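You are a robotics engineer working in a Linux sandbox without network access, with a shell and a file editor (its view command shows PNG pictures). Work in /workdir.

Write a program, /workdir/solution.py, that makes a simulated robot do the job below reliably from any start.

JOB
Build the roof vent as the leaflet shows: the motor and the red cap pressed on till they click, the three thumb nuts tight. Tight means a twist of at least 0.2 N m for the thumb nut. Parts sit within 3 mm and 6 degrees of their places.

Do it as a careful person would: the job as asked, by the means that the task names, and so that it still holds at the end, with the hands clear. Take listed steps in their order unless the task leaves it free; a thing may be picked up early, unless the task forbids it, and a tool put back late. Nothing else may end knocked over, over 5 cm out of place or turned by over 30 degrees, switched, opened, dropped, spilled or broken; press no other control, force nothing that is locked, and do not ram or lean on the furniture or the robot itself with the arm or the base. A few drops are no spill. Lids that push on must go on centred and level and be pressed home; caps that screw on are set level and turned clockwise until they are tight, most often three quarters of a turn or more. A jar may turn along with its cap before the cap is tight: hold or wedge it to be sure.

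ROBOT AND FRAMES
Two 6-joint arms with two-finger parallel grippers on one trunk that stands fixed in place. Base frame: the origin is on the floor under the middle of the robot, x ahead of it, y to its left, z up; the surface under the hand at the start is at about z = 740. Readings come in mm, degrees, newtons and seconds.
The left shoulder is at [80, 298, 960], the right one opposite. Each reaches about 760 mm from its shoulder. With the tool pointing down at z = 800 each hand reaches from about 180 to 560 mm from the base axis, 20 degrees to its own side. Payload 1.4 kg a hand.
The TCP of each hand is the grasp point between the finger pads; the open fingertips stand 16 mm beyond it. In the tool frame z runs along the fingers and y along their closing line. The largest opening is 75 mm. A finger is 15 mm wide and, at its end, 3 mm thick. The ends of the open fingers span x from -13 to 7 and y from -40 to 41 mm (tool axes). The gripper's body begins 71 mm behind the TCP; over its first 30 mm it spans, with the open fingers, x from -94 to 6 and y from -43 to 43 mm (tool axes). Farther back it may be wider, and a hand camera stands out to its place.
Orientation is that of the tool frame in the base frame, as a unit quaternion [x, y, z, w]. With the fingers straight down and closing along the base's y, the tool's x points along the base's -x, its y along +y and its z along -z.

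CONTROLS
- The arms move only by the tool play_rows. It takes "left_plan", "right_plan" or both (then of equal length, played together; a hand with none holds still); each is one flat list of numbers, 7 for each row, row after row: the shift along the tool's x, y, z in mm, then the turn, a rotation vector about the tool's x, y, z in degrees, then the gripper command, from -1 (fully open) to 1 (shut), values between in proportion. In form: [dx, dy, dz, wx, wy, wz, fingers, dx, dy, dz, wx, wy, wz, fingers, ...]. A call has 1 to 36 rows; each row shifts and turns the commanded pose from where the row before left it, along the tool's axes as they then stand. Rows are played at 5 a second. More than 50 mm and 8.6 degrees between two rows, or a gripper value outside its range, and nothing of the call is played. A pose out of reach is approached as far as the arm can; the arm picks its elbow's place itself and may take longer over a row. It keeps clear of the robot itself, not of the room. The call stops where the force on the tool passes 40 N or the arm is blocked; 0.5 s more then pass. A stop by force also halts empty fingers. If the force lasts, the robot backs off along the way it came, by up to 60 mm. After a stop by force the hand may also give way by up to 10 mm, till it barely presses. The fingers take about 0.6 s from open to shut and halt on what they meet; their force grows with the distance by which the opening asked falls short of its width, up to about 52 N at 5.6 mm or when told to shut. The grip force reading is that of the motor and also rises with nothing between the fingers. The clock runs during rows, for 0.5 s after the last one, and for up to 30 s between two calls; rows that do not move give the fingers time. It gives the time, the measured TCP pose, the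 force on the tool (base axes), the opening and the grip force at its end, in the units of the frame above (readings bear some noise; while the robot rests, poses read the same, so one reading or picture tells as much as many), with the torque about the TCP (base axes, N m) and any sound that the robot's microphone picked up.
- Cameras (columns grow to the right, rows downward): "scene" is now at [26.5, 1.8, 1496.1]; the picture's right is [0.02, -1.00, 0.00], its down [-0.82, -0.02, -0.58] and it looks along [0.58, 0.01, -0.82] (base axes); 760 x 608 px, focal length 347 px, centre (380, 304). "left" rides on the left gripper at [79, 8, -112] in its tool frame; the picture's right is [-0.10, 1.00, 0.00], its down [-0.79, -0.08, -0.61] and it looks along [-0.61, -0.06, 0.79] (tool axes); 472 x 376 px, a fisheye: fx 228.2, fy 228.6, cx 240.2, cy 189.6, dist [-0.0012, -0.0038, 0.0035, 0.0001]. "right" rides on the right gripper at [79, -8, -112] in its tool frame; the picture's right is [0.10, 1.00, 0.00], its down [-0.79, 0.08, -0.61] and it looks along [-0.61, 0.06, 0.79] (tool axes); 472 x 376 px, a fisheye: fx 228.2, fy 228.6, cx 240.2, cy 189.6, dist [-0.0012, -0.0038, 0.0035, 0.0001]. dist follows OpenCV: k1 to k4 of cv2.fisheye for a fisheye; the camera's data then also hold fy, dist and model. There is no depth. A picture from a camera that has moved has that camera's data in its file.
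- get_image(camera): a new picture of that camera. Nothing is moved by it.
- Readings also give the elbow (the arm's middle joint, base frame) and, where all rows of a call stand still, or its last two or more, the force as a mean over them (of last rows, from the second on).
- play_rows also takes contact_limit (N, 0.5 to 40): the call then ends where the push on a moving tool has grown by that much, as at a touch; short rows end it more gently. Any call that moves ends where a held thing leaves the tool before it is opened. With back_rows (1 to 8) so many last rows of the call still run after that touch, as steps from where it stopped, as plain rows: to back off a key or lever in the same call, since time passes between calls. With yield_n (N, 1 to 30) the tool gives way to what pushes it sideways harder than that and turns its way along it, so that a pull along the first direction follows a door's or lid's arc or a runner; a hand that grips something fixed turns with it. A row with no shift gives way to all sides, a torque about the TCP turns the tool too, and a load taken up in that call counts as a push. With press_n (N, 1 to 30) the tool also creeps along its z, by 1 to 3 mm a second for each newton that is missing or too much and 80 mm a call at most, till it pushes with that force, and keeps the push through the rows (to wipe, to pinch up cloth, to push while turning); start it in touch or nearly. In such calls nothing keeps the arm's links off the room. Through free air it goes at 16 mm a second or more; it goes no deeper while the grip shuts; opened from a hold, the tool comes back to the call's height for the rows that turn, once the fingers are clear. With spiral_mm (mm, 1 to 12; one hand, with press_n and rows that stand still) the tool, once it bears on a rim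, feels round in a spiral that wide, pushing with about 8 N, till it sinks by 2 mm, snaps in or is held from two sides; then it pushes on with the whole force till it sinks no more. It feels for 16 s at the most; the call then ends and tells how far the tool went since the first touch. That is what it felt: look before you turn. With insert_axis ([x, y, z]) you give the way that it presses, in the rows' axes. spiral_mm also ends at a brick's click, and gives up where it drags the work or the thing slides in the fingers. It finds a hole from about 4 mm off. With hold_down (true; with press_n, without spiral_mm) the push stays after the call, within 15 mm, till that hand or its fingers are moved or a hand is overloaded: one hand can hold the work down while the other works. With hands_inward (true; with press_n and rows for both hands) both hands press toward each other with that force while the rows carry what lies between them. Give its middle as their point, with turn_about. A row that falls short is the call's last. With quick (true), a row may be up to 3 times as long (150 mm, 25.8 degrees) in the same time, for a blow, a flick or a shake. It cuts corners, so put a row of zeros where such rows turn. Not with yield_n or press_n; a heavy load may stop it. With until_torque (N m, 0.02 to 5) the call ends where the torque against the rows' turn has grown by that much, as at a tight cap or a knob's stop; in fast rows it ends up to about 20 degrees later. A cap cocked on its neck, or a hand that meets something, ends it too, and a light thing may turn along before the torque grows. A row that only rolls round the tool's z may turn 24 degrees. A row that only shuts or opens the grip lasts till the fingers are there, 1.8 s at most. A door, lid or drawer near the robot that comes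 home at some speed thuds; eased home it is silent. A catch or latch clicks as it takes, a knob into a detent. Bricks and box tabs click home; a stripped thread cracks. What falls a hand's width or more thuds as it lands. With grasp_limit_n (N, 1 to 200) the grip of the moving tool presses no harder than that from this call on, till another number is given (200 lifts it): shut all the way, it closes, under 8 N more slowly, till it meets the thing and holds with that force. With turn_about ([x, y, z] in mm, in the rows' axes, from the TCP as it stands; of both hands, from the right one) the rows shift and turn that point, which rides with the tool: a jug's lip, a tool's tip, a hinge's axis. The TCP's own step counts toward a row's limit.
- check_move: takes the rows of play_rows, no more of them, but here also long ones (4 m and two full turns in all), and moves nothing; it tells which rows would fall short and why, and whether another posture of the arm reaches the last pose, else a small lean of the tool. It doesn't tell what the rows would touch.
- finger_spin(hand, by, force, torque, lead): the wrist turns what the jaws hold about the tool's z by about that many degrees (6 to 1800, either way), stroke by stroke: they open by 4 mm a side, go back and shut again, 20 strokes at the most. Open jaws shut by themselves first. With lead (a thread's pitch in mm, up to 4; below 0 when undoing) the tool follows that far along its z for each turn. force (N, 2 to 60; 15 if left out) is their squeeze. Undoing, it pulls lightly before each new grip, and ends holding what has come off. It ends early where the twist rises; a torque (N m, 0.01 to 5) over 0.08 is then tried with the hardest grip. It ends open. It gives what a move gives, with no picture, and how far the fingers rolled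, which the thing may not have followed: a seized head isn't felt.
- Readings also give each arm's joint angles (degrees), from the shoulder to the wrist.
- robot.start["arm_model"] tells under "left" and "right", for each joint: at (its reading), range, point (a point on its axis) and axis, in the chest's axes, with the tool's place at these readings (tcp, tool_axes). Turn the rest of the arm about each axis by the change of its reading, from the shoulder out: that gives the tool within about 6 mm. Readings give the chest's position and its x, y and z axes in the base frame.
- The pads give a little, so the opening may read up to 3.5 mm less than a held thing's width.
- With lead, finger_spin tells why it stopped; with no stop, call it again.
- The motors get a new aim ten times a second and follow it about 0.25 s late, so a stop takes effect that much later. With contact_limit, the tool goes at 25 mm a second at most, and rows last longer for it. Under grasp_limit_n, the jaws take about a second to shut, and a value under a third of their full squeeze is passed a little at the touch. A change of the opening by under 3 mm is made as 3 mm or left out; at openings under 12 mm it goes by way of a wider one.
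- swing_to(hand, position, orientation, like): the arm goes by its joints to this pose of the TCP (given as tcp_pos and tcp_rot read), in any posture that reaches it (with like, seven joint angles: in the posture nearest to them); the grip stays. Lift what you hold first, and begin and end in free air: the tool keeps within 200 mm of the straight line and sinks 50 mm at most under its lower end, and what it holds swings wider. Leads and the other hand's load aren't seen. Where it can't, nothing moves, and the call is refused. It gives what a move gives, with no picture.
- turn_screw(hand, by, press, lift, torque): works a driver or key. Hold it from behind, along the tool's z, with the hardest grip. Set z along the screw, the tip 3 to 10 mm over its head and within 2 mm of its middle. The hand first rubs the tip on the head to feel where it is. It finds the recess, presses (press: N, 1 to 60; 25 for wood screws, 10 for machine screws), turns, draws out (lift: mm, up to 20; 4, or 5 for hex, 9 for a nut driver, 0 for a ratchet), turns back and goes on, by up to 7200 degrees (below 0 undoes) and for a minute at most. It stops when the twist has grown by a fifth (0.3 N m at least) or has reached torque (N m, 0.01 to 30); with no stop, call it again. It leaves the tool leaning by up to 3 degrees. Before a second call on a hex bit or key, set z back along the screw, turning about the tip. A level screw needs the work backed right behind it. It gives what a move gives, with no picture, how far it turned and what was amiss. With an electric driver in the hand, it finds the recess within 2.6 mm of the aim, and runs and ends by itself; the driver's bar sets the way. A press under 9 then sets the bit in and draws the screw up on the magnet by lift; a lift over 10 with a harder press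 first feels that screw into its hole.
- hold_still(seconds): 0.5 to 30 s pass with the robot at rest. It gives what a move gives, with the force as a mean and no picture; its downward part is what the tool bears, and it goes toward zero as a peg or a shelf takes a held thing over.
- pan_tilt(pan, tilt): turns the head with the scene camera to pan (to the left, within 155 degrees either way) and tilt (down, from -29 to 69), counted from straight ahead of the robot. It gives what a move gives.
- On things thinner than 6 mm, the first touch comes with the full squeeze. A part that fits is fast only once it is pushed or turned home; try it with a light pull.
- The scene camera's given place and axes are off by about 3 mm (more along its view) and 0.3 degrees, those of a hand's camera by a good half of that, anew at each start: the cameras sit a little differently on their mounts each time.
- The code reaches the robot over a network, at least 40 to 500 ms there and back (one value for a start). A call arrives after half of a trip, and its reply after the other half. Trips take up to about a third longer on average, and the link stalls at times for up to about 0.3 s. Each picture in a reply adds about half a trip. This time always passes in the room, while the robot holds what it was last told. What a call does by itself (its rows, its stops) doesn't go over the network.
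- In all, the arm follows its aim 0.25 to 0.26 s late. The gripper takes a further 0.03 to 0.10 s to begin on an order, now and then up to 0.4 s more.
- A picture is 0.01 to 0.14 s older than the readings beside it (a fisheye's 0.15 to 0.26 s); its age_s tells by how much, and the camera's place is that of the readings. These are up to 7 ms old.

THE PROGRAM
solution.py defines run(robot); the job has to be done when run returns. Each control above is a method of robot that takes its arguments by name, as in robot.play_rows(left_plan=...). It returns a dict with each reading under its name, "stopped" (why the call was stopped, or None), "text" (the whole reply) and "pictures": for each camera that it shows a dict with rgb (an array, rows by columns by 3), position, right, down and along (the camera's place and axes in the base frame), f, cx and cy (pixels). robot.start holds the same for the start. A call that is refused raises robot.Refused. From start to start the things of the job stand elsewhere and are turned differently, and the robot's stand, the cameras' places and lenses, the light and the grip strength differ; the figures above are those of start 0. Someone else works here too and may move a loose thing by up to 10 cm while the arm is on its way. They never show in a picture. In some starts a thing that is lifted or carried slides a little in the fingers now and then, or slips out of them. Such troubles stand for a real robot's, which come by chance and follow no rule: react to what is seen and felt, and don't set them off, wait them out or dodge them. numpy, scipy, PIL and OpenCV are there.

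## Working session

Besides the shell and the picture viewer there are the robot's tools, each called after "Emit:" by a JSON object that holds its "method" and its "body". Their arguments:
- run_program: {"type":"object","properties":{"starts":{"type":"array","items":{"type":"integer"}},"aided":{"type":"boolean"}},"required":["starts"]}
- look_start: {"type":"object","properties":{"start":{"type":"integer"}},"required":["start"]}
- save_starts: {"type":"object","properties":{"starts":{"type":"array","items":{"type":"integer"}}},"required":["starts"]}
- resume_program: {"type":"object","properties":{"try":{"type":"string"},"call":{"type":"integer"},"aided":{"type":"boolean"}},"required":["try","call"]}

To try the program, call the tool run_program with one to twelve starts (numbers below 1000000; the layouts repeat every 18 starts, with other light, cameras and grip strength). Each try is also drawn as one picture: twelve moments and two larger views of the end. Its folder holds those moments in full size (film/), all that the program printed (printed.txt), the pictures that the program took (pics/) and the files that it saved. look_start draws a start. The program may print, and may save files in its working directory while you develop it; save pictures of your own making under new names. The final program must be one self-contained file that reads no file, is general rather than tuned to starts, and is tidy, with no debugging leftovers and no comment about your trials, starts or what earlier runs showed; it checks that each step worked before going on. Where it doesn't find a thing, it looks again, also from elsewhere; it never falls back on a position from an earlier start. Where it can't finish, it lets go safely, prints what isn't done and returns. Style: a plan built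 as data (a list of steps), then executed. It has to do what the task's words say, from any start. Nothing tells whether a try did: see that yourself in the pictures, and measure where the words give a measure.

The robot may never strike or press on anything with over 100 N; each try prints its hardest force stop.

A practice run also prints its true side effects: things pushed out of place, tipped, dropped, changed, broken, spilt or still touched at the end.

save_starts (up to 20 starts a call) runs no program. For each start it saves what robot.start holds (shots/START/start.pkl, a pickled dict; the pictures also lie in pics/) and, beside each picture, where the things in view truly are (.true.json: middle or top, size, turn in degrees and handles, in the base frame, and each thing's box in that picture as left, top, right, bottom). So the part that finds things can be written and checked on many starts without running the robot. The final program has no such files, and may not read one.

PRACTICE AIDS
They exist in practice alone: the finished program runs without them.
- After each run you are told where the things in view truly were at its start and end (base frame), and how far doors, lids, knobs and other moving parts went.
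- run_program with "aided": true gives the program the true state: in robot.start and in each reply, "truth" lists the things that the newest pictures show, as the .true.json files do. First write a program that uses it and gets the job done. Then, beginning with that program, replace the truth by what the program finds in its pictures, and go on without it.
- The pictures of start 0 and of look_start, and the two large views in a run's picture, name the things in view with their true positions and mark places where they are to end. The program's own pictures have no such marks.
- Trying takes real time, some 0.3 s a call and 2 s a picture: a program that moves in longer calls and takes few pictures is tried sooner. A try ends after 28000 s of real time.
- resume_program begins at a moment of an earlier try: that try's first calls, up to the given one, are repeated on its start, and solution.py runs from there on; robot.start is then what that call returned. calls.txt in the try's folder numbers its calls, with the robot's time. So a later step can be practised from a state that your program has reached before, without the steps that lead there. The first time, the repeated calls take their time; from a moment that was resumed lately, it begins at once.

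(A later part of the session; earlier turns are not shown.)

View /workdir/v/a.png

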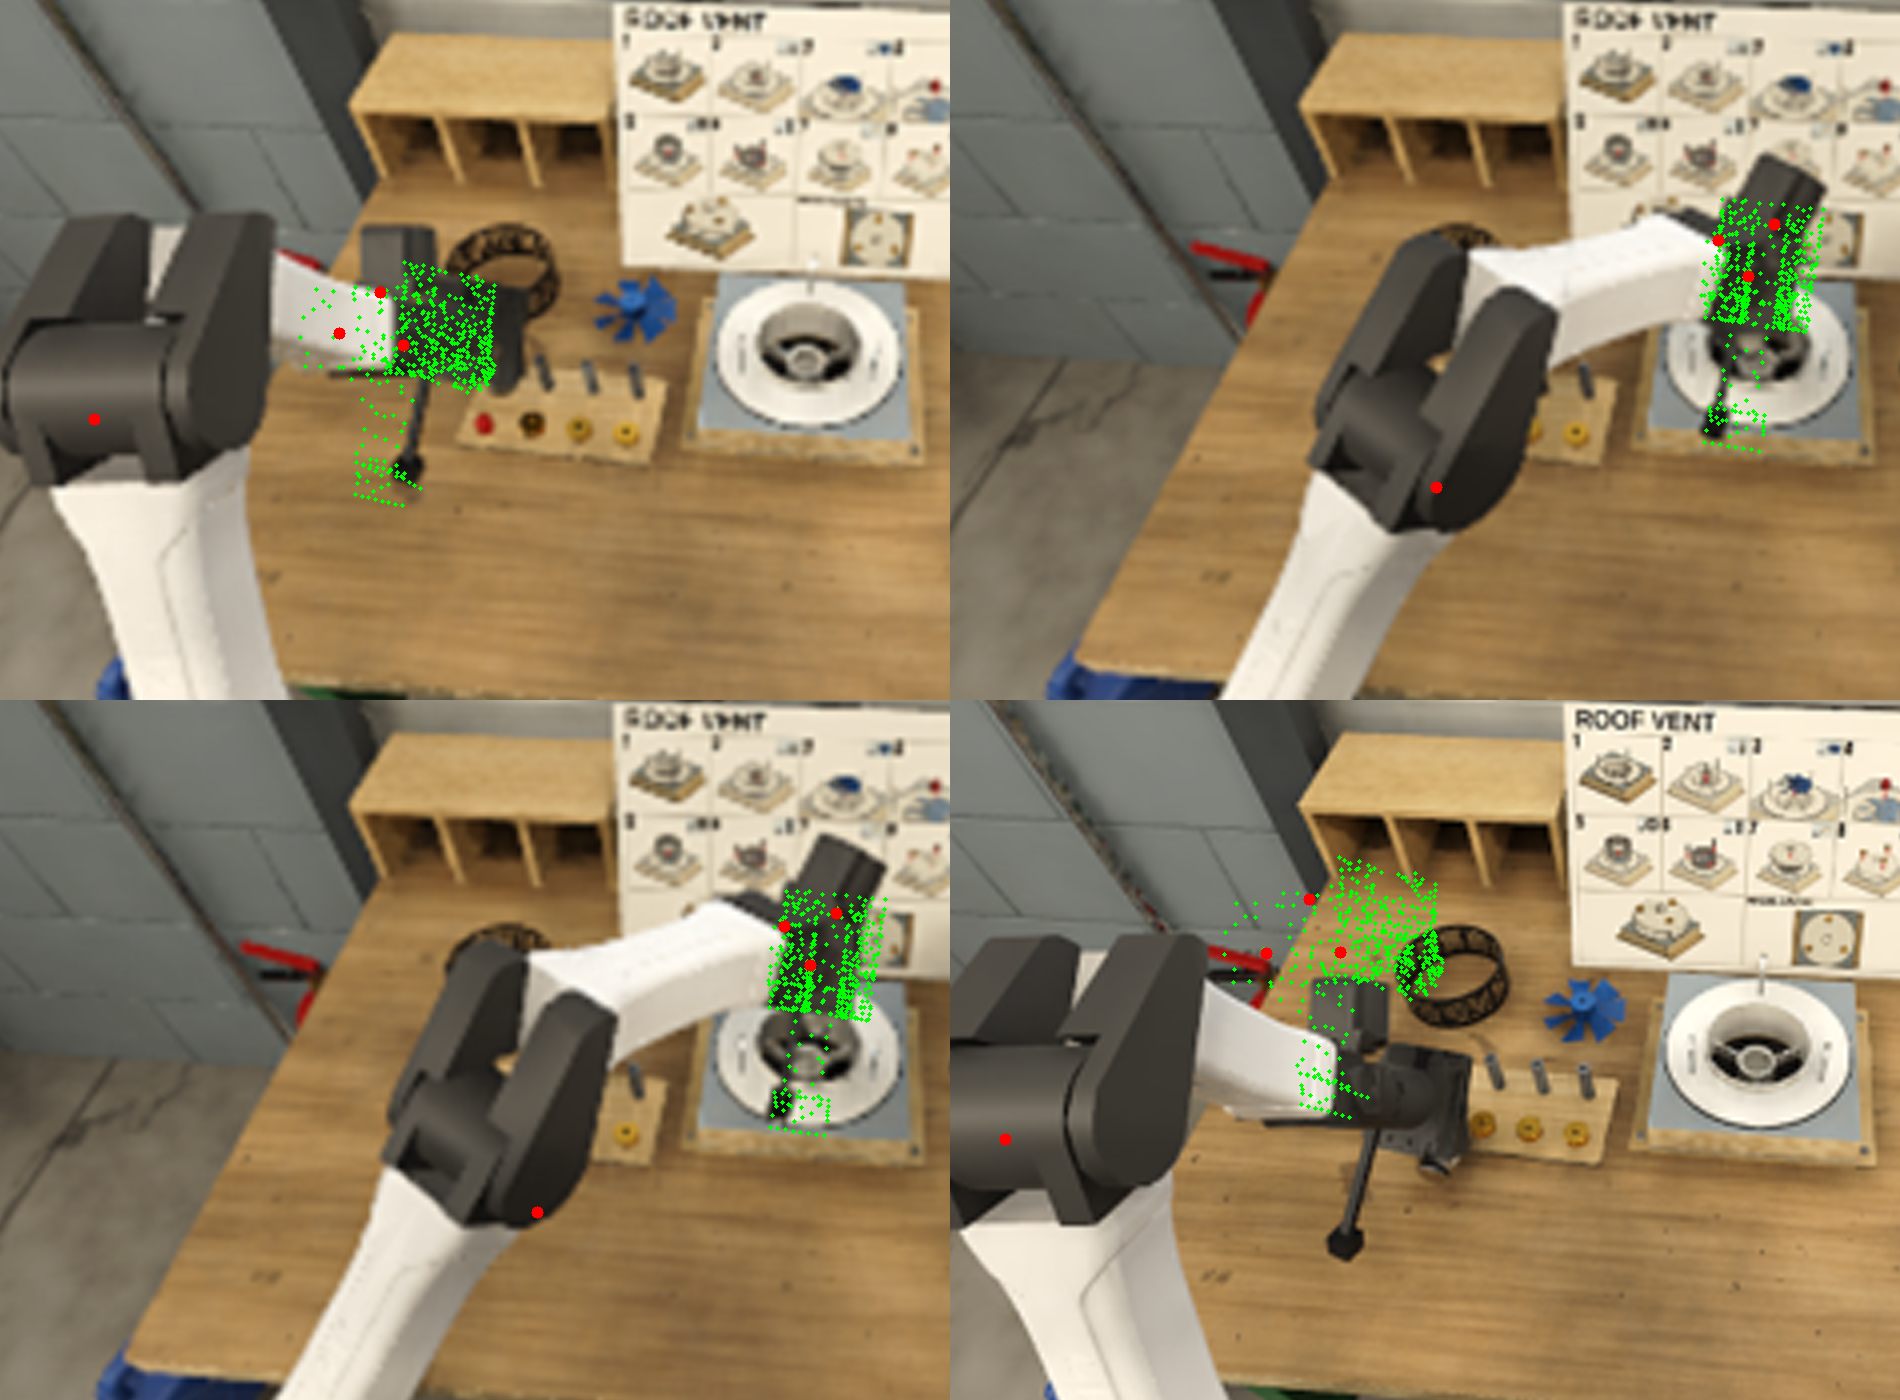

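```bash
cd /workdir; wc -l src/*.py; cat src/a_math.py src/b_shape.py src/c_parts.py
```

```text
  124 src/a_math.py
  158 src/b_shape.py
  115 src/c_parts.py
  217 src/d_vision.py
  247 src/e_arm.py
  237 src/f_bench.py
  372 src/g_skills.py
   35 src/h_plan.py
 1505 total
"""Builds the roof vent: motor, fan wheel, cap, fly screen, sleeves, dome and thumb nuts.

The cameras find the parts and the hands by fitting outlines of known shapes to the edges in
their pictures. The arms lean their tools to reach the vent, and are set to a fraction of a
millimetre with short pulses against their joints' friction. Units: mm and degrees.
"""
import contextlib
import itertools
from dataclasses import dataclass

import cv2
import numpy as np
from scipy.spatial import ConvexHull, cKDTree
from scipy.spatial.transform import Rotation

TABLE = 740.0
UP = np.array([0.0, 0.0, 1.0])
EYE3 = np.eye(3)
norm = np.linalg.norm


class Trouble(Exception):
    """A step did not work out."""


class Lost(Trouble):
    """A part is not where it should be."""


# ---------------------------------------------------------------- geometry

def rot(w):
    """Rotation matrix of a rotation vector."""
    return cv2.Rodrigues(np.radians(np.asarray(w, float)))[0]


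def rotvec(R):
    return Rotation.from_matrix(R).as_rotvec(degrees=True)


def rot_z(a):
    return rot([0, 0, a])


def unit(v):
    return v / (norm(v, axis=-1, keepdims=True) + 1e-12)


def heading(v):
    return np.degrees(np.arctan2(v[1], v[0]))


def flat(a):
    """Level unit vector with this heading."""
    return rot_z(a)[:, 0]


def wrap(a, period=360):
    return (a + period / 2) % period - period / 2


def leaning(az, lean):
    """Tool axes with level jaws, the fingers leaning from straight down toward heading az."""
    return rot_z(az) @ rot([0, -lean, 0]) @ np.diag([-1.0, 1.0, -1.0])


class Chain:
    """Kinematics of one arm (six joints, from the shoulder out)."""
    LOW = np.array([-148.0, -88, 2, -88, 2, -118])
    HIGH = np.array([173.0, 118, 175, 88, 178, 118])
    ZERO = np.array([0.0, 0, 90, 0, 90, 0])
    TOOL = np.array([[0.0, 0, 1], [0, 1, 0], [-1, 0, 0]])

    def __init__(self, side):
        self.side, y = side, 300.0 * side
        self.points = np.array([[60, y, 919], [80, y, 960], [80, y, 1224], [325, y, 1284],
                                [399, y, 1324], [434.3, y, 1284]])
        self.axes = np.array([[0.0, 0, -side], [0, 1, 0], [0, 1, 0], [0, 1, 0], [0, 0, side], [-side, 0, 0]])
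        self.tcp = np.array([565.3, y, 1240])

    def links(self, q):
        """TCP, tool axes, and each joint's place and axis."""
        R, t, points, axes = EYE3, np.zeros(3), [], []
        for axis, point, angle in zip(self.axes, self.points, q - self.ZERO):
            points.append(R @ point + t)
            axes.append(R @ axis)
            turn = rot(axis * angle)
            R, t = R @ turn, t + R @ (point - turn @ point)
        return R @ self.tcp + t, R @ self.TOOL, np.array(points), np.array(axes)

    def fk(self, q):
        return self.links(q)[:2]

    def jacobian(self, q, at=None):
        """Shift of a point (the TCP by default) and turn of the tool for a degree of each joint."""
        p, _, points, axes = self.links(q)
        return np.vstack([np.radians(np.cross(axes, (p if at is None else at) - points)).T, axes.T])

    def ik(self, p, R):
        """Joint angles with the elbow up, or None where the pose is too far away."""
        wrist = p - 44 * R[:, 0] - 166.3 * R[:, 2] - [*self.points[0, :2], 960]
        az = heading(wrist)
        M = rot_z(-az) @ R
        yaw = np.degrees(np.arcsin(np.clip(M[1, 2], -1, 1)))
        pitch = np.arctan2(-M[2, 2], M[0, 2])
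        rest = (rot([0, np.degrees(pitch), 0]) @ rot_z(yaw)).T @ M @ self.TOOL.T
        r = norm(wrist[:2]) - 20 - 74 * np.cos(pitch)
        h = wrist[2] + 74 * np.sin(pitch)
        upper, fore = 264, np.hypot(245, 60)
        c = (r * r + h * h - upper ** 2 - fore ** 2) / (2 * upper * fore)
        if abs(c) > 1:
            return None
        bend = np.arccos(c)
        shoulder = np.degrees(np.arctan2(r, h) - np.arctan2(fore * np.sin(bend), upper + fore * c))
        elbow = np.degrees(bend + np.arctan2(60, 245))
        return np.array([-self.side * az, shoulder, elbow, np.degrees(pitch) - shoulder - elbow + 90,
                         90 + self.side * yaw, -self.side * heading(rest[1:, 1])])

    def room(self, q):
        """Degrees to the nearest joint limit; what the arm can still stretch counts likewise."""
        if q is None:
            return -99.0
        stretch = max(q[2] - 13.8, 0) ** 2 / 50
        return min((q - self.LOW).min(), (self.HIGH - q).min(), (stretch - 5) / 1.5)
# ---------------------------------------------------------------- shapes and the things that have them

# How an edge shows. For some, the inside exceeds the outside in a mix of red, green and blue;
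# for others, the inside has a paint: ranges of redness, yellowness and lightness (see View.paint).
ANY, LIGHT, DARK, COOL, BLUE, RED, GOLD, GREY, STEEL, WHITE = range(10)
CONTRASTS = {LIGHT: (.33, .33, .33), DARK: (-.33, -.33, -.33), COOL: (-1.2, 0, 1.2)}
PAINTS = {BLUE: ((-9, -.08), (-9, -.15), (2.8, 9)), RED: ((.6, 9), (-9, 9), (3, 9)), GOLD: ((0, .8), (.52, 9), (3.3, 9)),
          GREY: ((-.1, .19), (-.1, .26), (3.35, 4.8)), STEEL: ((-.1, .15), (-.15, .21), (0, 9)),
          WHITE: ((-.07, .08), (-.09, .12), (4.6, 9))}


def ring(r, z, at=(0, 0)):
    a = np.linspace(0, 2 * np.pi, int(24 + r), endpoint=False) if r > 30 else np.arange(32) * np.pi / 16
    return np.stack([at[0] + r * np.cos(a), at[1] + r * np.sin(a), np.full(len(a), z)], 1)


def box(xs, ys, zs):
    return np.array(list(itertools.product(xs, ys, zs)), float)


class Shape:
    """Convex solids and thin tubes, with the edges that they show."""

    def __init__(self, gloss=np.inf):
        self.vertices, self.solids, self.tubes, self.loops = np.zeros((0, 3)), [], [], []
        self.gloss = gloss      # over this height it mirrors the room when seen from the side

    def _store(self, points):
        self.vertices = np.vstack([self.vertices, points])
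        return np.arange(len(self.vertices) - len(points), len(self.vertices))

    def solid(self, points, tint=None):
        """A convex solid; with a tint, its outline counts as an edge."""
        planes = np.unique(ConvexHull(points).equations.round(4), axis=0)
        middle = (points.min(0) + points.max(0)) / 2
        self.solids.append((self._store(points), tint, planes, middle, norm(points - middle, axis=1).max()))
        return self

    def lathe(self, profile, tint=None, at=(0, 0)):
        return self.solid(np.vstack([ring(r, z, at) for r, z in profile]), tint)

    def tube(self, r, low, high):
        self.tubes.append((r, low, high))
        return self

    def loop(self, points, tint, facing=(-1, 1), on=-1):
        """A level, anticlockwise edge (on a solid), used where its outward side faces the eye by a cosine in this range."""
        self.loops.append((self._store(points), tint, facing, on))
        return self

    def edges(self, eye, step):
        """Samples on the edges seen from eye, a step apart in angle: vertex, next vertex, share of the way, tint, solid."""
        v, runs = self.vertices, []
        for k, (index, tint, _, middle, _) in enumerate(self.solids):
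            if tint is not None:
                view = unit(middle - eye)
                across = unit(np.cross(view, [.1, .2, 1]))
                d = (v[index] - eye) @ np.array([across, np.cross(view, across), view]).T
                hull = index[cv2.convexHull((1e3 * d[:, :2] / np.maximum(d[:, 2:], 1)).astype(np.float32),
                                            clockwise=True, returnPoints=False)[:, 0]]
                a, b = hull, np.roll(hull, -1)
                keep = (np.minimum(v[a, 2], v[b, 2]) < self.gloss) | (view[2] < -.3)
                runs.append((a[keep], b[keep], tint, k))
        for index, tint, (low, high), on in self.loops:
            a, b = index, np.roll(index, -1)
            facing = (unit(np.cross(v[b] - v[a], UP)) * unit((eye - (v[a] + v[b]) / 2) * [1, 1, 0])).sum(1)
            keep = (facing >= low - 1e-6) & (facing <= high + 1e-6)
            edge_on = keep.all() and np.ptp(unit(v[a] - eye)[:, 2]) < 1.3 * step
            if keep.any() and not edge_on:
                runs.append((a[keep], b[keep], tint, on) if eye[2] > v[a[0], 2] else (b[keep], a[keep], tint, on))
        out = [np.zeros((0, 5))]
        for a, b, tint, k in runs:
            ends = np.r_[0, np.cumsum(norm(unit(v[a] - eye) - unit(v[b] - eye), axis=1))]
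            count = int(np.clip(ends[-1] / step, 8, 160))
            at = np.interp((np.arange(count) + .5) / count * ends[-1], ends, np.arange(len(ends)))
            i = np.minimum(at.astype(int), len(a) - 1)
            out.append(np.c_[a[i], b[i], at - i, np.full(count, tint), np.full(count, k)])
        return np.vstack(out)

    def points(self, samples):
        """Places and tangents of edge samples."""
        a, b = self.vertices[samples[:, 0].astype(int)], self.vertices[samples[:, 1].astype(int)]
        return a + (b - a) * samples[:, 2:3], unit(b - a)

    def hides(self, X, eye, own, grow):
        """Which points X it hides from eye; own names the solid that each point is the outline of."""
        d = eye - X
        hidden = np.zeros(len(X), bool)
        for k, (_, _, planes, middle, radius) in enumerate(self.solids):
            near = np.flatnonzero((norm(np.cross(middle - X, unit(d)), axis=1) < radius + 2) & (own != k) & ~hidden)
            if len(near):
                gap = X[near] @ planes[:, :3].T + planes[:, 3] - grow
                rate = d[near] @ planes[:, :3].T + 1e-9
                enter = np.where(rate < 0, -gap / rate, 0).max(1).clip(0)
                hidden[near] = enter < np.where(rate > 0, -gap / rate, 1).min(1).clip(None, 1)
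        for r, low, high in self.tubes:
            a, b = (d[:, :2] ** 2).sum(1), (X[:, :2] * d[:, :2]).sum(1)
            disc = b * b - a * ((X[:, :2] ** 2).sum(1) - r * r)
            for sign in (-1, 1):
                t = (-b + sign * np.sqrt(disc.clip(0))) / a
                z = X[:, 2] + t * d[:, 2]
                hidden |= (disc > 0) & (t * norm(d, axis=1) > 6) & (t < 1) & (z > low) & (z < high)
        return hidden

    def cloud(self, spacing):
        """Points all over its solids' faces."""
        out = []
        for index, *_ in self.solids:
            for corners in self.vertices[index][ConvexHull(self.vertices[index]).simplices]:
                n = int(norm(corners - np.roll(corners, 1, 0), axis=1).max() / spacing) + 1
                out.extend(np.array([i, j, n - i - j]) / n @ corners for i in range(n + 1) for j in range(n + 1 - i))
        out = np.array(out)
        return out[np.unique((out / spacing * 1.5).round(), axis=0, return_index=True)[1]]

    def distance(self, X):
        """Least distance of the points X from it, or a little less; negative inside."""
        best = 99.0
        for _, _, planes, middle, radius in self.solids:
            near = X[norm(X - middle, axis=1) < radius + 25]
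            if len(near):
                best = min(best, (near @ planes[:, :3].T + planes[:, 3]).max(1).min())
        for r, low, high in self.tubes:
            best = min(best, np.max([abs(norm(X[:, :2], axis=1) - r) - 1.5, X[:, 2] - high, low - X[:, 2]], 0).min())
        return best


class Node:
    """A frame that rides on its parent, with or without a shape."""

    def __init__(self, shape=None, p=(0, 0, 0), R=EYE3, parent=None, kind=None):
        self.shape, self.p, self.R, self.parent, self.kind = shape, np.array(p, float), R, parent, kind

    def pose(self):
        if self.parent is None:
            return self.p, self.R
        p, R = self.parent.pose()
        return p + R @ self.p, R @ self.R

    def world(self, X):
        p, R = self.pose()
        return np.asarray(X, float) @ R.T + p

    def local(self, X):
        p, R = self.pose()
        return (X - p) @ R

    def put(self, p, R, parent=None):
        """Sets its pose, given in the base frame, and its parent."""
        self.parent = parent
        self.p, self.R = (np.array(p, float), R) if parent is None else (parent.local(p), parent.pose()[1].T @ R)

    def attach(self, parent):
        self.put(*self.pose(), parent)

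    def rides_on(self, other):
        return self is other or (self.parent is not None and self.parent.rides_on(other))


# ---------------------------------------------------------------- the kit and the hand

HOLDER_TOP, FLANGE, COLLAR_TOP, SHAFT_TOP, STUD_TOP = 32.0, 54.6, 65.2, 97.5, 116.8
STUDS = [77.1 * flat(a) for a in (0, 120, 240)]


def vent_shape():
    """The given base: plinth, flange, collar, motor holder and studs. Its x points to the far stud."""
    vent = Shape().loop(box((-106.4, 106.4), (-106.4, 106.4), (51.2,))[[0, 2, 3, 1]], COOL)
    vent.loop(ring(99, FLANGE), LIGHT, (-1, -.4)).loop(ring(99, FLANGE), LIGHT, (0, 1)).loop(ring(54.7, COLLAR_TOP), DARK)
    vent.loop(ring(21.4, HOLDER_TOP), LIGHT, (-1, .3)).loop(ring(15.8, HOLDER_TOP), DARK)
    vent.tube(55.7, 0, 64.9).tube(57.7, 40, 64.7).tube(98, 40, 54).tube(17, 0, 31.5).tube(20.3, 0, 31.5)
    for k in range(4):
        vent.solid(box((70, 105.4), (-105.4, 105.4), (0, 50.9)) @ rot_z(90 * k))
    for stud in STUDS:
        vent.lathe([(2.7, FLANGE), (2.7, STUD_TOP - .8), (1.9, STUD_TOP)], ANY, stud[:2])
    return vent


def motor_shape():
    motor = Shape().lathe([(14.8, 0), (15.8, 1), (15.8, 42.7), (14.3, 44.2)], STEEL).lathe([(6, 44), (6, 46.2)], GOLD)
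    motor.lathe([(2.5, 45.4), (2.5, 82.2), (1.7, 83)], ANY)
    return motor.loop(ring(15.8, 16), ANY, (.4, 1), 0).loop(ring(15.8, 34.5), ANY, (.4, 1), 0)


def wheel_shape():
    wheel = Shape().lathe([(14.8, 0), (14.8, 22.8)], BLUE).loop(ring(14.8, 22.8), LIGHT, (0, 1)).loop(ring(2.8, 22.8), DARK)
    blade = np.vstack([box((14,), (-4.5, 4.5), (-.7, .7)), box((48.2,), (-15.3, 15.3), (-.7, .7))]) @ rot([-22.8, 0, 0]) + 5.8 * UP
    for k in range(7):
        wheel.solid(blade @ rot_z(k * 360 / 7), BLUE)
    return wheel


def cap_shape():
    return Shape(gloss=14).lathe([(9.15, 0), (9.15, 12.3), (7.6, 15), (4, 16.9), (.5, 17.4)], RED)


def screen_shape():
    screen = Shape().loop(ring(61.8, 47.5), DARK, (-1, -.2)).loop(ring(61.8, 0), DARK, (.25, 1))
    return screen.loop(ring(59, 0), LIGHT, (-1, -.3)).loop(ring(59, 47.5), LIGHT, (.3, 1)).tube(60.5, 0, 47.5)


def sleeve_shape():
    return Shape().lathe([(6.7, 0), (6.7, 48.7)], GREY).loop(ring(3.1, 48.7), DARK)


def dome_shape():
    dome = Shape().lathe([(105, 0), (105, 4.3), (95.9, 22.4), (77, 23.7), (25, 32)], WHITE)
    dome.lathe([(16.1, 31), (16.1, 53.8), (14.6, 55.3)], WHITE)
    for stud in STUDS:
        dome.loop(ring(3.2, 23.7, stud[:2]), DARK, on=0)
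    return dome


def nut_shape():
    nut = Shape(gloss=13).lathe([(13.3, 4.8), (13.3, 13.3), (12.7, 14)], GOLD)
    return nut.lathe([(7.6, 0), (7.6, 5.5)], GOLD).loop(ring(2.9, 14), DARK)


@dataclass(eq=False)
class Kind:
    """A kind of thing. Its frame has its origin in the middle of its foot and z along its axis."""
    name: str
    shape: Shape
    radius: float
    height: float
    period: float = 0       # the range of turns in which it is looked for (0: it is round)
    width: float = 0        # between the jaws
    grip: float = 0         # height of the TCP over its foot
    ahead: float = 0        # how far the pinched spot lies ahead of the TCP
    aside: float = 0        # how far its axis lies beside the jaws
    squeeze: float = 40     # N
    weight: float = 0       # N
    clarity: float = 1      # how well its edges show, beside those of a plain thing

    def pinched(self, gap):
        """Whether shut jaws with this gap hold it."""
        return max(self.width - 4.5, .6) < gap < self.width + 2.5


VENT = Kind('vent base', vent_shape(), 150, STUD_TOP, 48, clarity=.8)
BOARD = Kind('parts board', Shape().solid(box((-102.7, 102.7), (-51.5, 51.5), (2, 12.1)), ANY), 115, 12, 360, clarity=.5)
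MOTOR = Kind('motor', motor_shape(), 16, 83, width=32, grip=42, ahead=2, squeeze=50, weight=1.3, clarity=.5)
WHEEL = Kind('fan wheel', wheel_shape(), 50, 23, 360 / 7, width=29.6, grip=27, ahead=4, clarity=.6)
CAP = Kind('red cap', cap_shape(), 9, 17.4, width=18, grip=18.5, ahead=4)
SCREEN = Kind('fly screen', screen_shape(), 62, 47.5, width=3, grip=42, aside=60.4)
SLEEVE = Kind('sleeve', sleeve_shape(), 6.7, 48.7, width=13.4, grip=44)
DOME = Kind('dome', dome_shape(), 105, 55.3, 120, width=32.2, grip=52, ahead=2, squeeze=50, weight=1.3)
NUT = Kind('thumb nut', nut_shape(), 13.5, 14, width=26.5, grip=20, ahead=4)

# What the parts board holds, and where on it.
ON_BOARD = {'motor': (MOTOR, (-77, 24, 4)), 'cap': (CAP, (-77, -32, 12)),
            **{f'sleeve {k}': (SLEEVE, (75 - 50 * k, 28, 12)) for k in range(3)},
            **{f'nut {k}': (NUT, (75 - 50 * k, -28, 12)) for k in range(3)}}
ON_TABLE = {'wheel': WHEEL, 'screen': SCREEN, 'dome': DOME}


def finger_shape(side):
    tip = [(6, 0, 16), (-2, 0, 16), (6, 2.6, 16), (-2, 2.6, 16), (6, 0, -30), (-42, 0, -30), (6, 13, -30), (-42, 5, -30)]
    root = [(7.5, -1, -25), (-40, -1, -25), (7.5, 16, -25), (-40, 8, -25), *box((7.5, -94), (-1, 28), (-70,))]
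    return Shape().solid(np.array(tip) * [1, side, 1], DARK).solid(np.array(root) * [1, side, 1])


FINGERS = {side: finger_shape(side) for side in (1, -1)}
PALM = Shape().solid(box((-94, 6), (-43, 43), (-101, -68))).solid(box((-74, -14), (-30, 30), (-220, -100)))
FINGER_POINTS = {side: shape.cloud(6) for side, shape in FINGERS.items()}
BODY_POINTS = np.vstack([PALM.cloud(12), Shape().solid(box((74, 103), (-22, 22), (-138, -108))).cloud(8),
                         Shape().solid(box((-14, 80), (-14, 14), (-160, -128))).cloud(10)])


def hand_points(gap):
    """Points all over a hand and its camera, in the tool's axes."""
    return np.vstack([BODY_POINTS] + [points + [0, side * gap / 2, 0] for side, points in FINGER_POINTS.items()])
```

```bash
cd /workdir; cat src/d_vision.py
```

```text
# ---------------------------------------------------------------- pictures

class Camera(Node):
    """A node whose axes are a camera's right, down and along."""
    white = np.ones(3, np.float32)      # its colour cast


class View:
    """A picture, taken by a camera."""

    def __init__(self, data, node):
        self.node, self.image, self.maps = node, np.asarray(data['rgb'], np.float32), {}
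        self.f = np.array([data['f'], data.get('fy', data['f'])])
        self.centre = np.array([data['cx'], data['cy']]) - .5
        self.dist = np.array(data['dist']) if data.get('model') == 'fisheye' else None
        self.image = self.image * (190 / np.percentile(self.image, 90))

    def balance(self, X):
        """Learns the camera's colour cast from points that are mostly white."""
        colour = np.median(sample(self.image, self.pixels(X)[None])[0], axis=0)
        self.node.white, self.maps = colour / colour.mean(), {}

    def pixels(self, X):
        Y = self.node.local(X)
        if self.dist is None:
            return Y[..., :2] / np.maximum(Y[..., 2:], 1) * self.f + self.centre
        r = norm(Y[..., :2], axis=-1, keepdims=True) + 1e-9
        angle = np.arctan2(r, Y[..., 2:])
        return Y[..., :2] / r * angle * np.polyval([*self.dist[::-1], 1], angle ** 2) * self.f + self.centre

    def shows(self, uv):
        inside = ((uv > 4) & (uv < np.array(self.image.shape[1::-1]) - 5)).all(-1)
        return inside if self.dist is None else inside & (norm(uv - self.centre, axis=-1) < 240)

    def normals(self, X, tangents):
        uv = self.pixels(X)
        t = unit(self.pixels(X + .1 * tangents) - uv)
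        return uv, np.stack([-t[..., 1], t[..., 0]], -1)

    def samples(self, body, scene, spacing=3.0):
        """The body's edge samples that nothing in the scene hides."""
        eye = self.node.pose()[0]
        samples = body.shape.edges(body.local(eye), spacing / self.f[0])
        X = body.world(body.shape.points(samples)[0])
        seen = self.shows(self.pixels(X))
        for other in scene:
            if seen.any():
                own = samples[seen, 4] if other is body else np.full(seen.sum(), -1)
                grow = 1.5 if other.kind is None and other is not body else -.4
                seen[seen] = ~other.shape.hides(other.local(X[seen]), other.local(eye), own, grow)
        return samples[seen]

    def paint(self, tint, blur):
        """A map of how like a paint the picture is, from 0 to 1."""
        if (tint, blur) not in self.maps:
            r, g, b = np.moveaxis(cv2.GaussianBlur(self.image, (0, 0), .6) / self.node.white + 8, 2, 0)
            features = np.log(r / g), np.log(g / b), np.log((r + g + b) / 3)
            within = [np.minimum(x - low, high - x) / soft for x, (low, high), soft in zip(features, PAINTS[tint], (.06, .08, .25))]
            self.maps[tint, blur] = cv2.GaussianBlur((.5 + np.min(within, 0)).clip(0, 1), (0, 0), .7 * blur)
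        return self.maps[tint, blur]

    def slopes(self, blur):
        """Maps of how the blurred picture's colours change from column to column, and from row to row."""
        if blur not in self.maps:
            soft = cv2.GaussianBlur(self.image, (0, 0), blur)
            self.maps[blur] = [270 * blur * slope / (soft.sum(2, keepdims=True) + 60) for slope in np.gradient(soft, axis=(1, 0))]
        return self.maps[blur]

    def edge_offsets(self, uv, normals, tints, reach):
        """How far along its normal each sample's edge lies, and how strong it is (0: none found)."""
        s = np.arange(-np.ceil(reach) - 1.5, np.ceil(reach) + 1.6, .5)
        lines, along = uv[:, None] + normals[:, None] * s[:, None], normals[:, None, ::-1] * [1, -1]
        strip = sum(sample(self.image, lines + k * along, cv2.INTER_CUBIC) for k in (-1, 0, 1)) / 3
        slope, s = (strip[:, :-4] - strip[:, 4:]) / 2, s[3:-3]
        g, fitting = np.zeros(slope.shape[:2]), np.ones((len(uv), len(s)))
        for tint in np.unique(tints):
            pick = tints == tint
            g[pick] = contrast(slope[pick], tint)
            if tint in PAINTS:
                fitting[pick] = sample(self.paint(tint, .5), lines[pick, :-6]) > .3
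        before, here, after = g[:, :-2], g[:, 1:-1], g[:, 2:]
        score = np.where((here >= before) & (here > after), here, 0) * fitting * np.exp(-.7 * (s / reach) ** 2)
        at = np.arange(len(uv)), score.argmax(1)
        bend = np.minimum(before[at] - 2 * here[at] + after[at], -1e-6)
        return s[at[1]] + .25 * (before[at] - after[at]) / bend, np.where(score[at] > 2, here[at], 0)

    def edge_scores(self, X, tangents, tints, blur):
        """How well the picture bears out each of many guesses (first axis) of a set of edges: -1 to 1."""
        uv, normals = self.normals(X, tangents)
        slope = -sum(sample(slopes, uv) * normals[..., k, None] for k, slopes in enumerate(self.slopes(blur)))
        score = np.zeros(uv.shape[:2])
        for tint in np.unique(tints):
            pick = tints == tint
            edge = np.tanh((contrast(slope[:, pick], tint) - 4 * (tint == ANY)) / 14)
            if tint in PAINTS:
                inside, outside = (sample(self.paint(tint, blur), uv[:, pick] + k * blur * normals[:, pick]) for k in (-1.2, 1.2))
                edge = .5 * inside * edge + .7 * (inside - outside)
            score[:, pick] = edge
        return (score * self.shows(uv)).mean(1)


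def contrast(slope, tint):
    return slope @ CONTRASTS[tint] if tint in CONTRASTS else np.sqrt((slope ** 2).mean(-1))


def sample(image, uv, how=cv2.INTER_LINEAR):
    uv = uv.astype(np.float32)
    return cv2.remap(image, uv[..., 0], uv[..., 1], how, borderMode=cv2.BORDER_REPLICATE)


def gather(view, bodies, scene, spacing):
    """Places, tangents and tints of the bodies' visible edge samples, in the base frame."""
    found = []
    for body in bodies:
        samples = view.samples(body, scene, spacing)
        X, tangents = body.shape.points(samples)
        found.append((body.world(X), tangents @ body.pose()[1].T, samples[:, 3].astype(int)))
    return [np.concatenate(column) for column in zip(*found)]


def sweep(view, bodies, scene, pivot, guesses, blur, spacing=6.0):
    """Scores guesses (shift, rotation vector about pivot) of where the bodies are, all moved as one."""
    X, tangents, tints = gather(view, bodies, scene, spacing)
    if len(X) < 6:
        return np.zeros(len(guesses))
    scores = []
    for part in np.array_split(guesses, 1 + len(guesses) * len(X) // 150000):
        turns = Rotation.from_rotvec(part[:, 3:], degrees=True).as_matrix().transpose(0, 2, 1)
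        scores.append(view.edge_scores((X - pivot) @ turns + pivot + part[:, None, :3], tangents @ turns, tints, blur))
    return np.concatenate(scores)


def grid(*ranges):
    """All combinations of values, each range given as (half width, step), or 0."""
    return np.array(list(itertools.product(*[np.arange(-(r[0] // r[1]), r[0] // r[1] + 1) * r[1] if r else [0.0]
                                             for r in ranges])), float)


def axes_of(picture):
    """The camera's right, down and along, as the columns of a true rotation."""
    u, _, v = np.linalg.svd(np.array([picture['right'], picture['down'], picture['along']], float).T)
    return u @ v


class Fit:
    """Moves the free nodes till the bodies' edges lie on the edges in the views.

    free maps each node to the spread expected of its shift and turn, in its parent's axes:
    six standard deviations (0: fixed) or a matrix whose columns are the ways it may be off.
    Afterwards, share[body] tells what part of the body's visible edge was borne out, merit
    rates the whole fit, and spread[node] is the covariance of the node's shift and turn.
    """

    def __init__(self, views, bodies, scene, free, reaches=(4, 2.5, 1.5, 1.5), origins=None):
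        self.ways = {node: np.diag(s)[:, np.array(s) > 0] if np.ndim(s) == 1 else s for node, s in free.items()}
        self.origins = {node: (node.p, node.R) for node in free} | (origins or {})
        x = np.concatenate([np.linalg.lstsq(ways, np.r_[node.p - self.origins[node][0], rotvec(node.R @ self.origins[node][1].T)],
                                            rcond=None)[0] for node, ways in self.ways.items()])
        for reach in reaches:
            self.matches = [m for view in views for body in bodies if (m := self.match(view, body, scene, reach))]
            x = self.solve(x, max(.35, reach / 4))
        self.poses = {node: (node.p, node.R) for node in free}
        self.tally(bodies)

    @staticmethod
    def match(view, body, scene, reach):
        samples = view.samples(body, scene)
        if not len(samples):
            return None
        X, tangents = body.shape.points(samples)
        uv, normals = view.normals(body.world(X), tangents @ body.pose()[1].T)
        offsets, strength = view.edge_offsets(uv, normals, samples[:, 3].astype(int), reach)
        return view, body, X, uv + normals * offsets[:, None], normals, strength / (strength + 4), samples

    def place(self, x):
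        for node, ways in self.ways.items():
            change, x = ways @ x[:ways.shape[1]], x[ways.shape[1]:]
            node.p, node.R = self.origins[node][0] + change[:3], rot(change[3:]) @ self.origins[node][1]

    def misses(self, x=None):
        if x is not None:
            self.place(x)
        return [((view.pixels(body.world(X)) - uv) * normals).sum(1) for view, body, X, uv, normals, *_ in self.matches]

    def solve(self, x, scale):
        """One robust step. Each body may look a little fatter or thinner in each view, as blur makes it."""
        self.covariance = np.eye(len(x))
        if self.matches:
            r = np.concatenate(self.misses(x))
            J = np.stack([np.concatenate(self.misses(x + 1e-3 * e)) - r for e in np.eye(len(x))], 1) / 1e-3
            J = np.hstack([J, .3 * np.repeat(np.eye(len(self.matches)), [len(m[2]) for m in self.matches], 0)])
            trust = np.concatenate([m[5] for m in self.matches]) / 3
            y = start = np.r_[x, np.zeros(len(self.matches))]
            for _ in range(6):
                miss = r + J @ (y - start)
                w = trust / (scale ** 2 + miss ** 2)
                covariance = np.linalg.inv(J.T @ (J * w[:, None]) + np.eye(len(y)))
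                y = y - covariance @ (J.T @ (w * miss) + y)
            x, self.covariance = y[:len(x)], covariance[:len(x), :len(x)]
        self.place(x)
        return x

    def tally(self, bodies):
        hits, self.merit = {body: [] for body in bodies}, 0
        for (view, body, X, _, _, strength, _), miss in zip(self.matches, self.misses()):
            scale = view.f[0] / norm(view.node.local(body.world(X)), axis=1)
            hit = (abs(miss) < (.6 * scale).clip(.8, 1.2)) & (strength > 0)
            hits[body].extend(hit)
            self.merit += min(len(hit), 40) * (hit.mean() - .35)
        self.count = {body: len(h) for body, h in hits.items()}
        self.share = {body: np.sum(h) / max(len(h), 6) for body, h in hits.items()}
        covariance, self.spread = self.covariance, {}
        for node, ways in self.ways.items():
            n = ways.shape[1]
            self.spread[node], covariance = ways @ covariance[:n, :n] @ ways.T, covariance[n:, n:]
```

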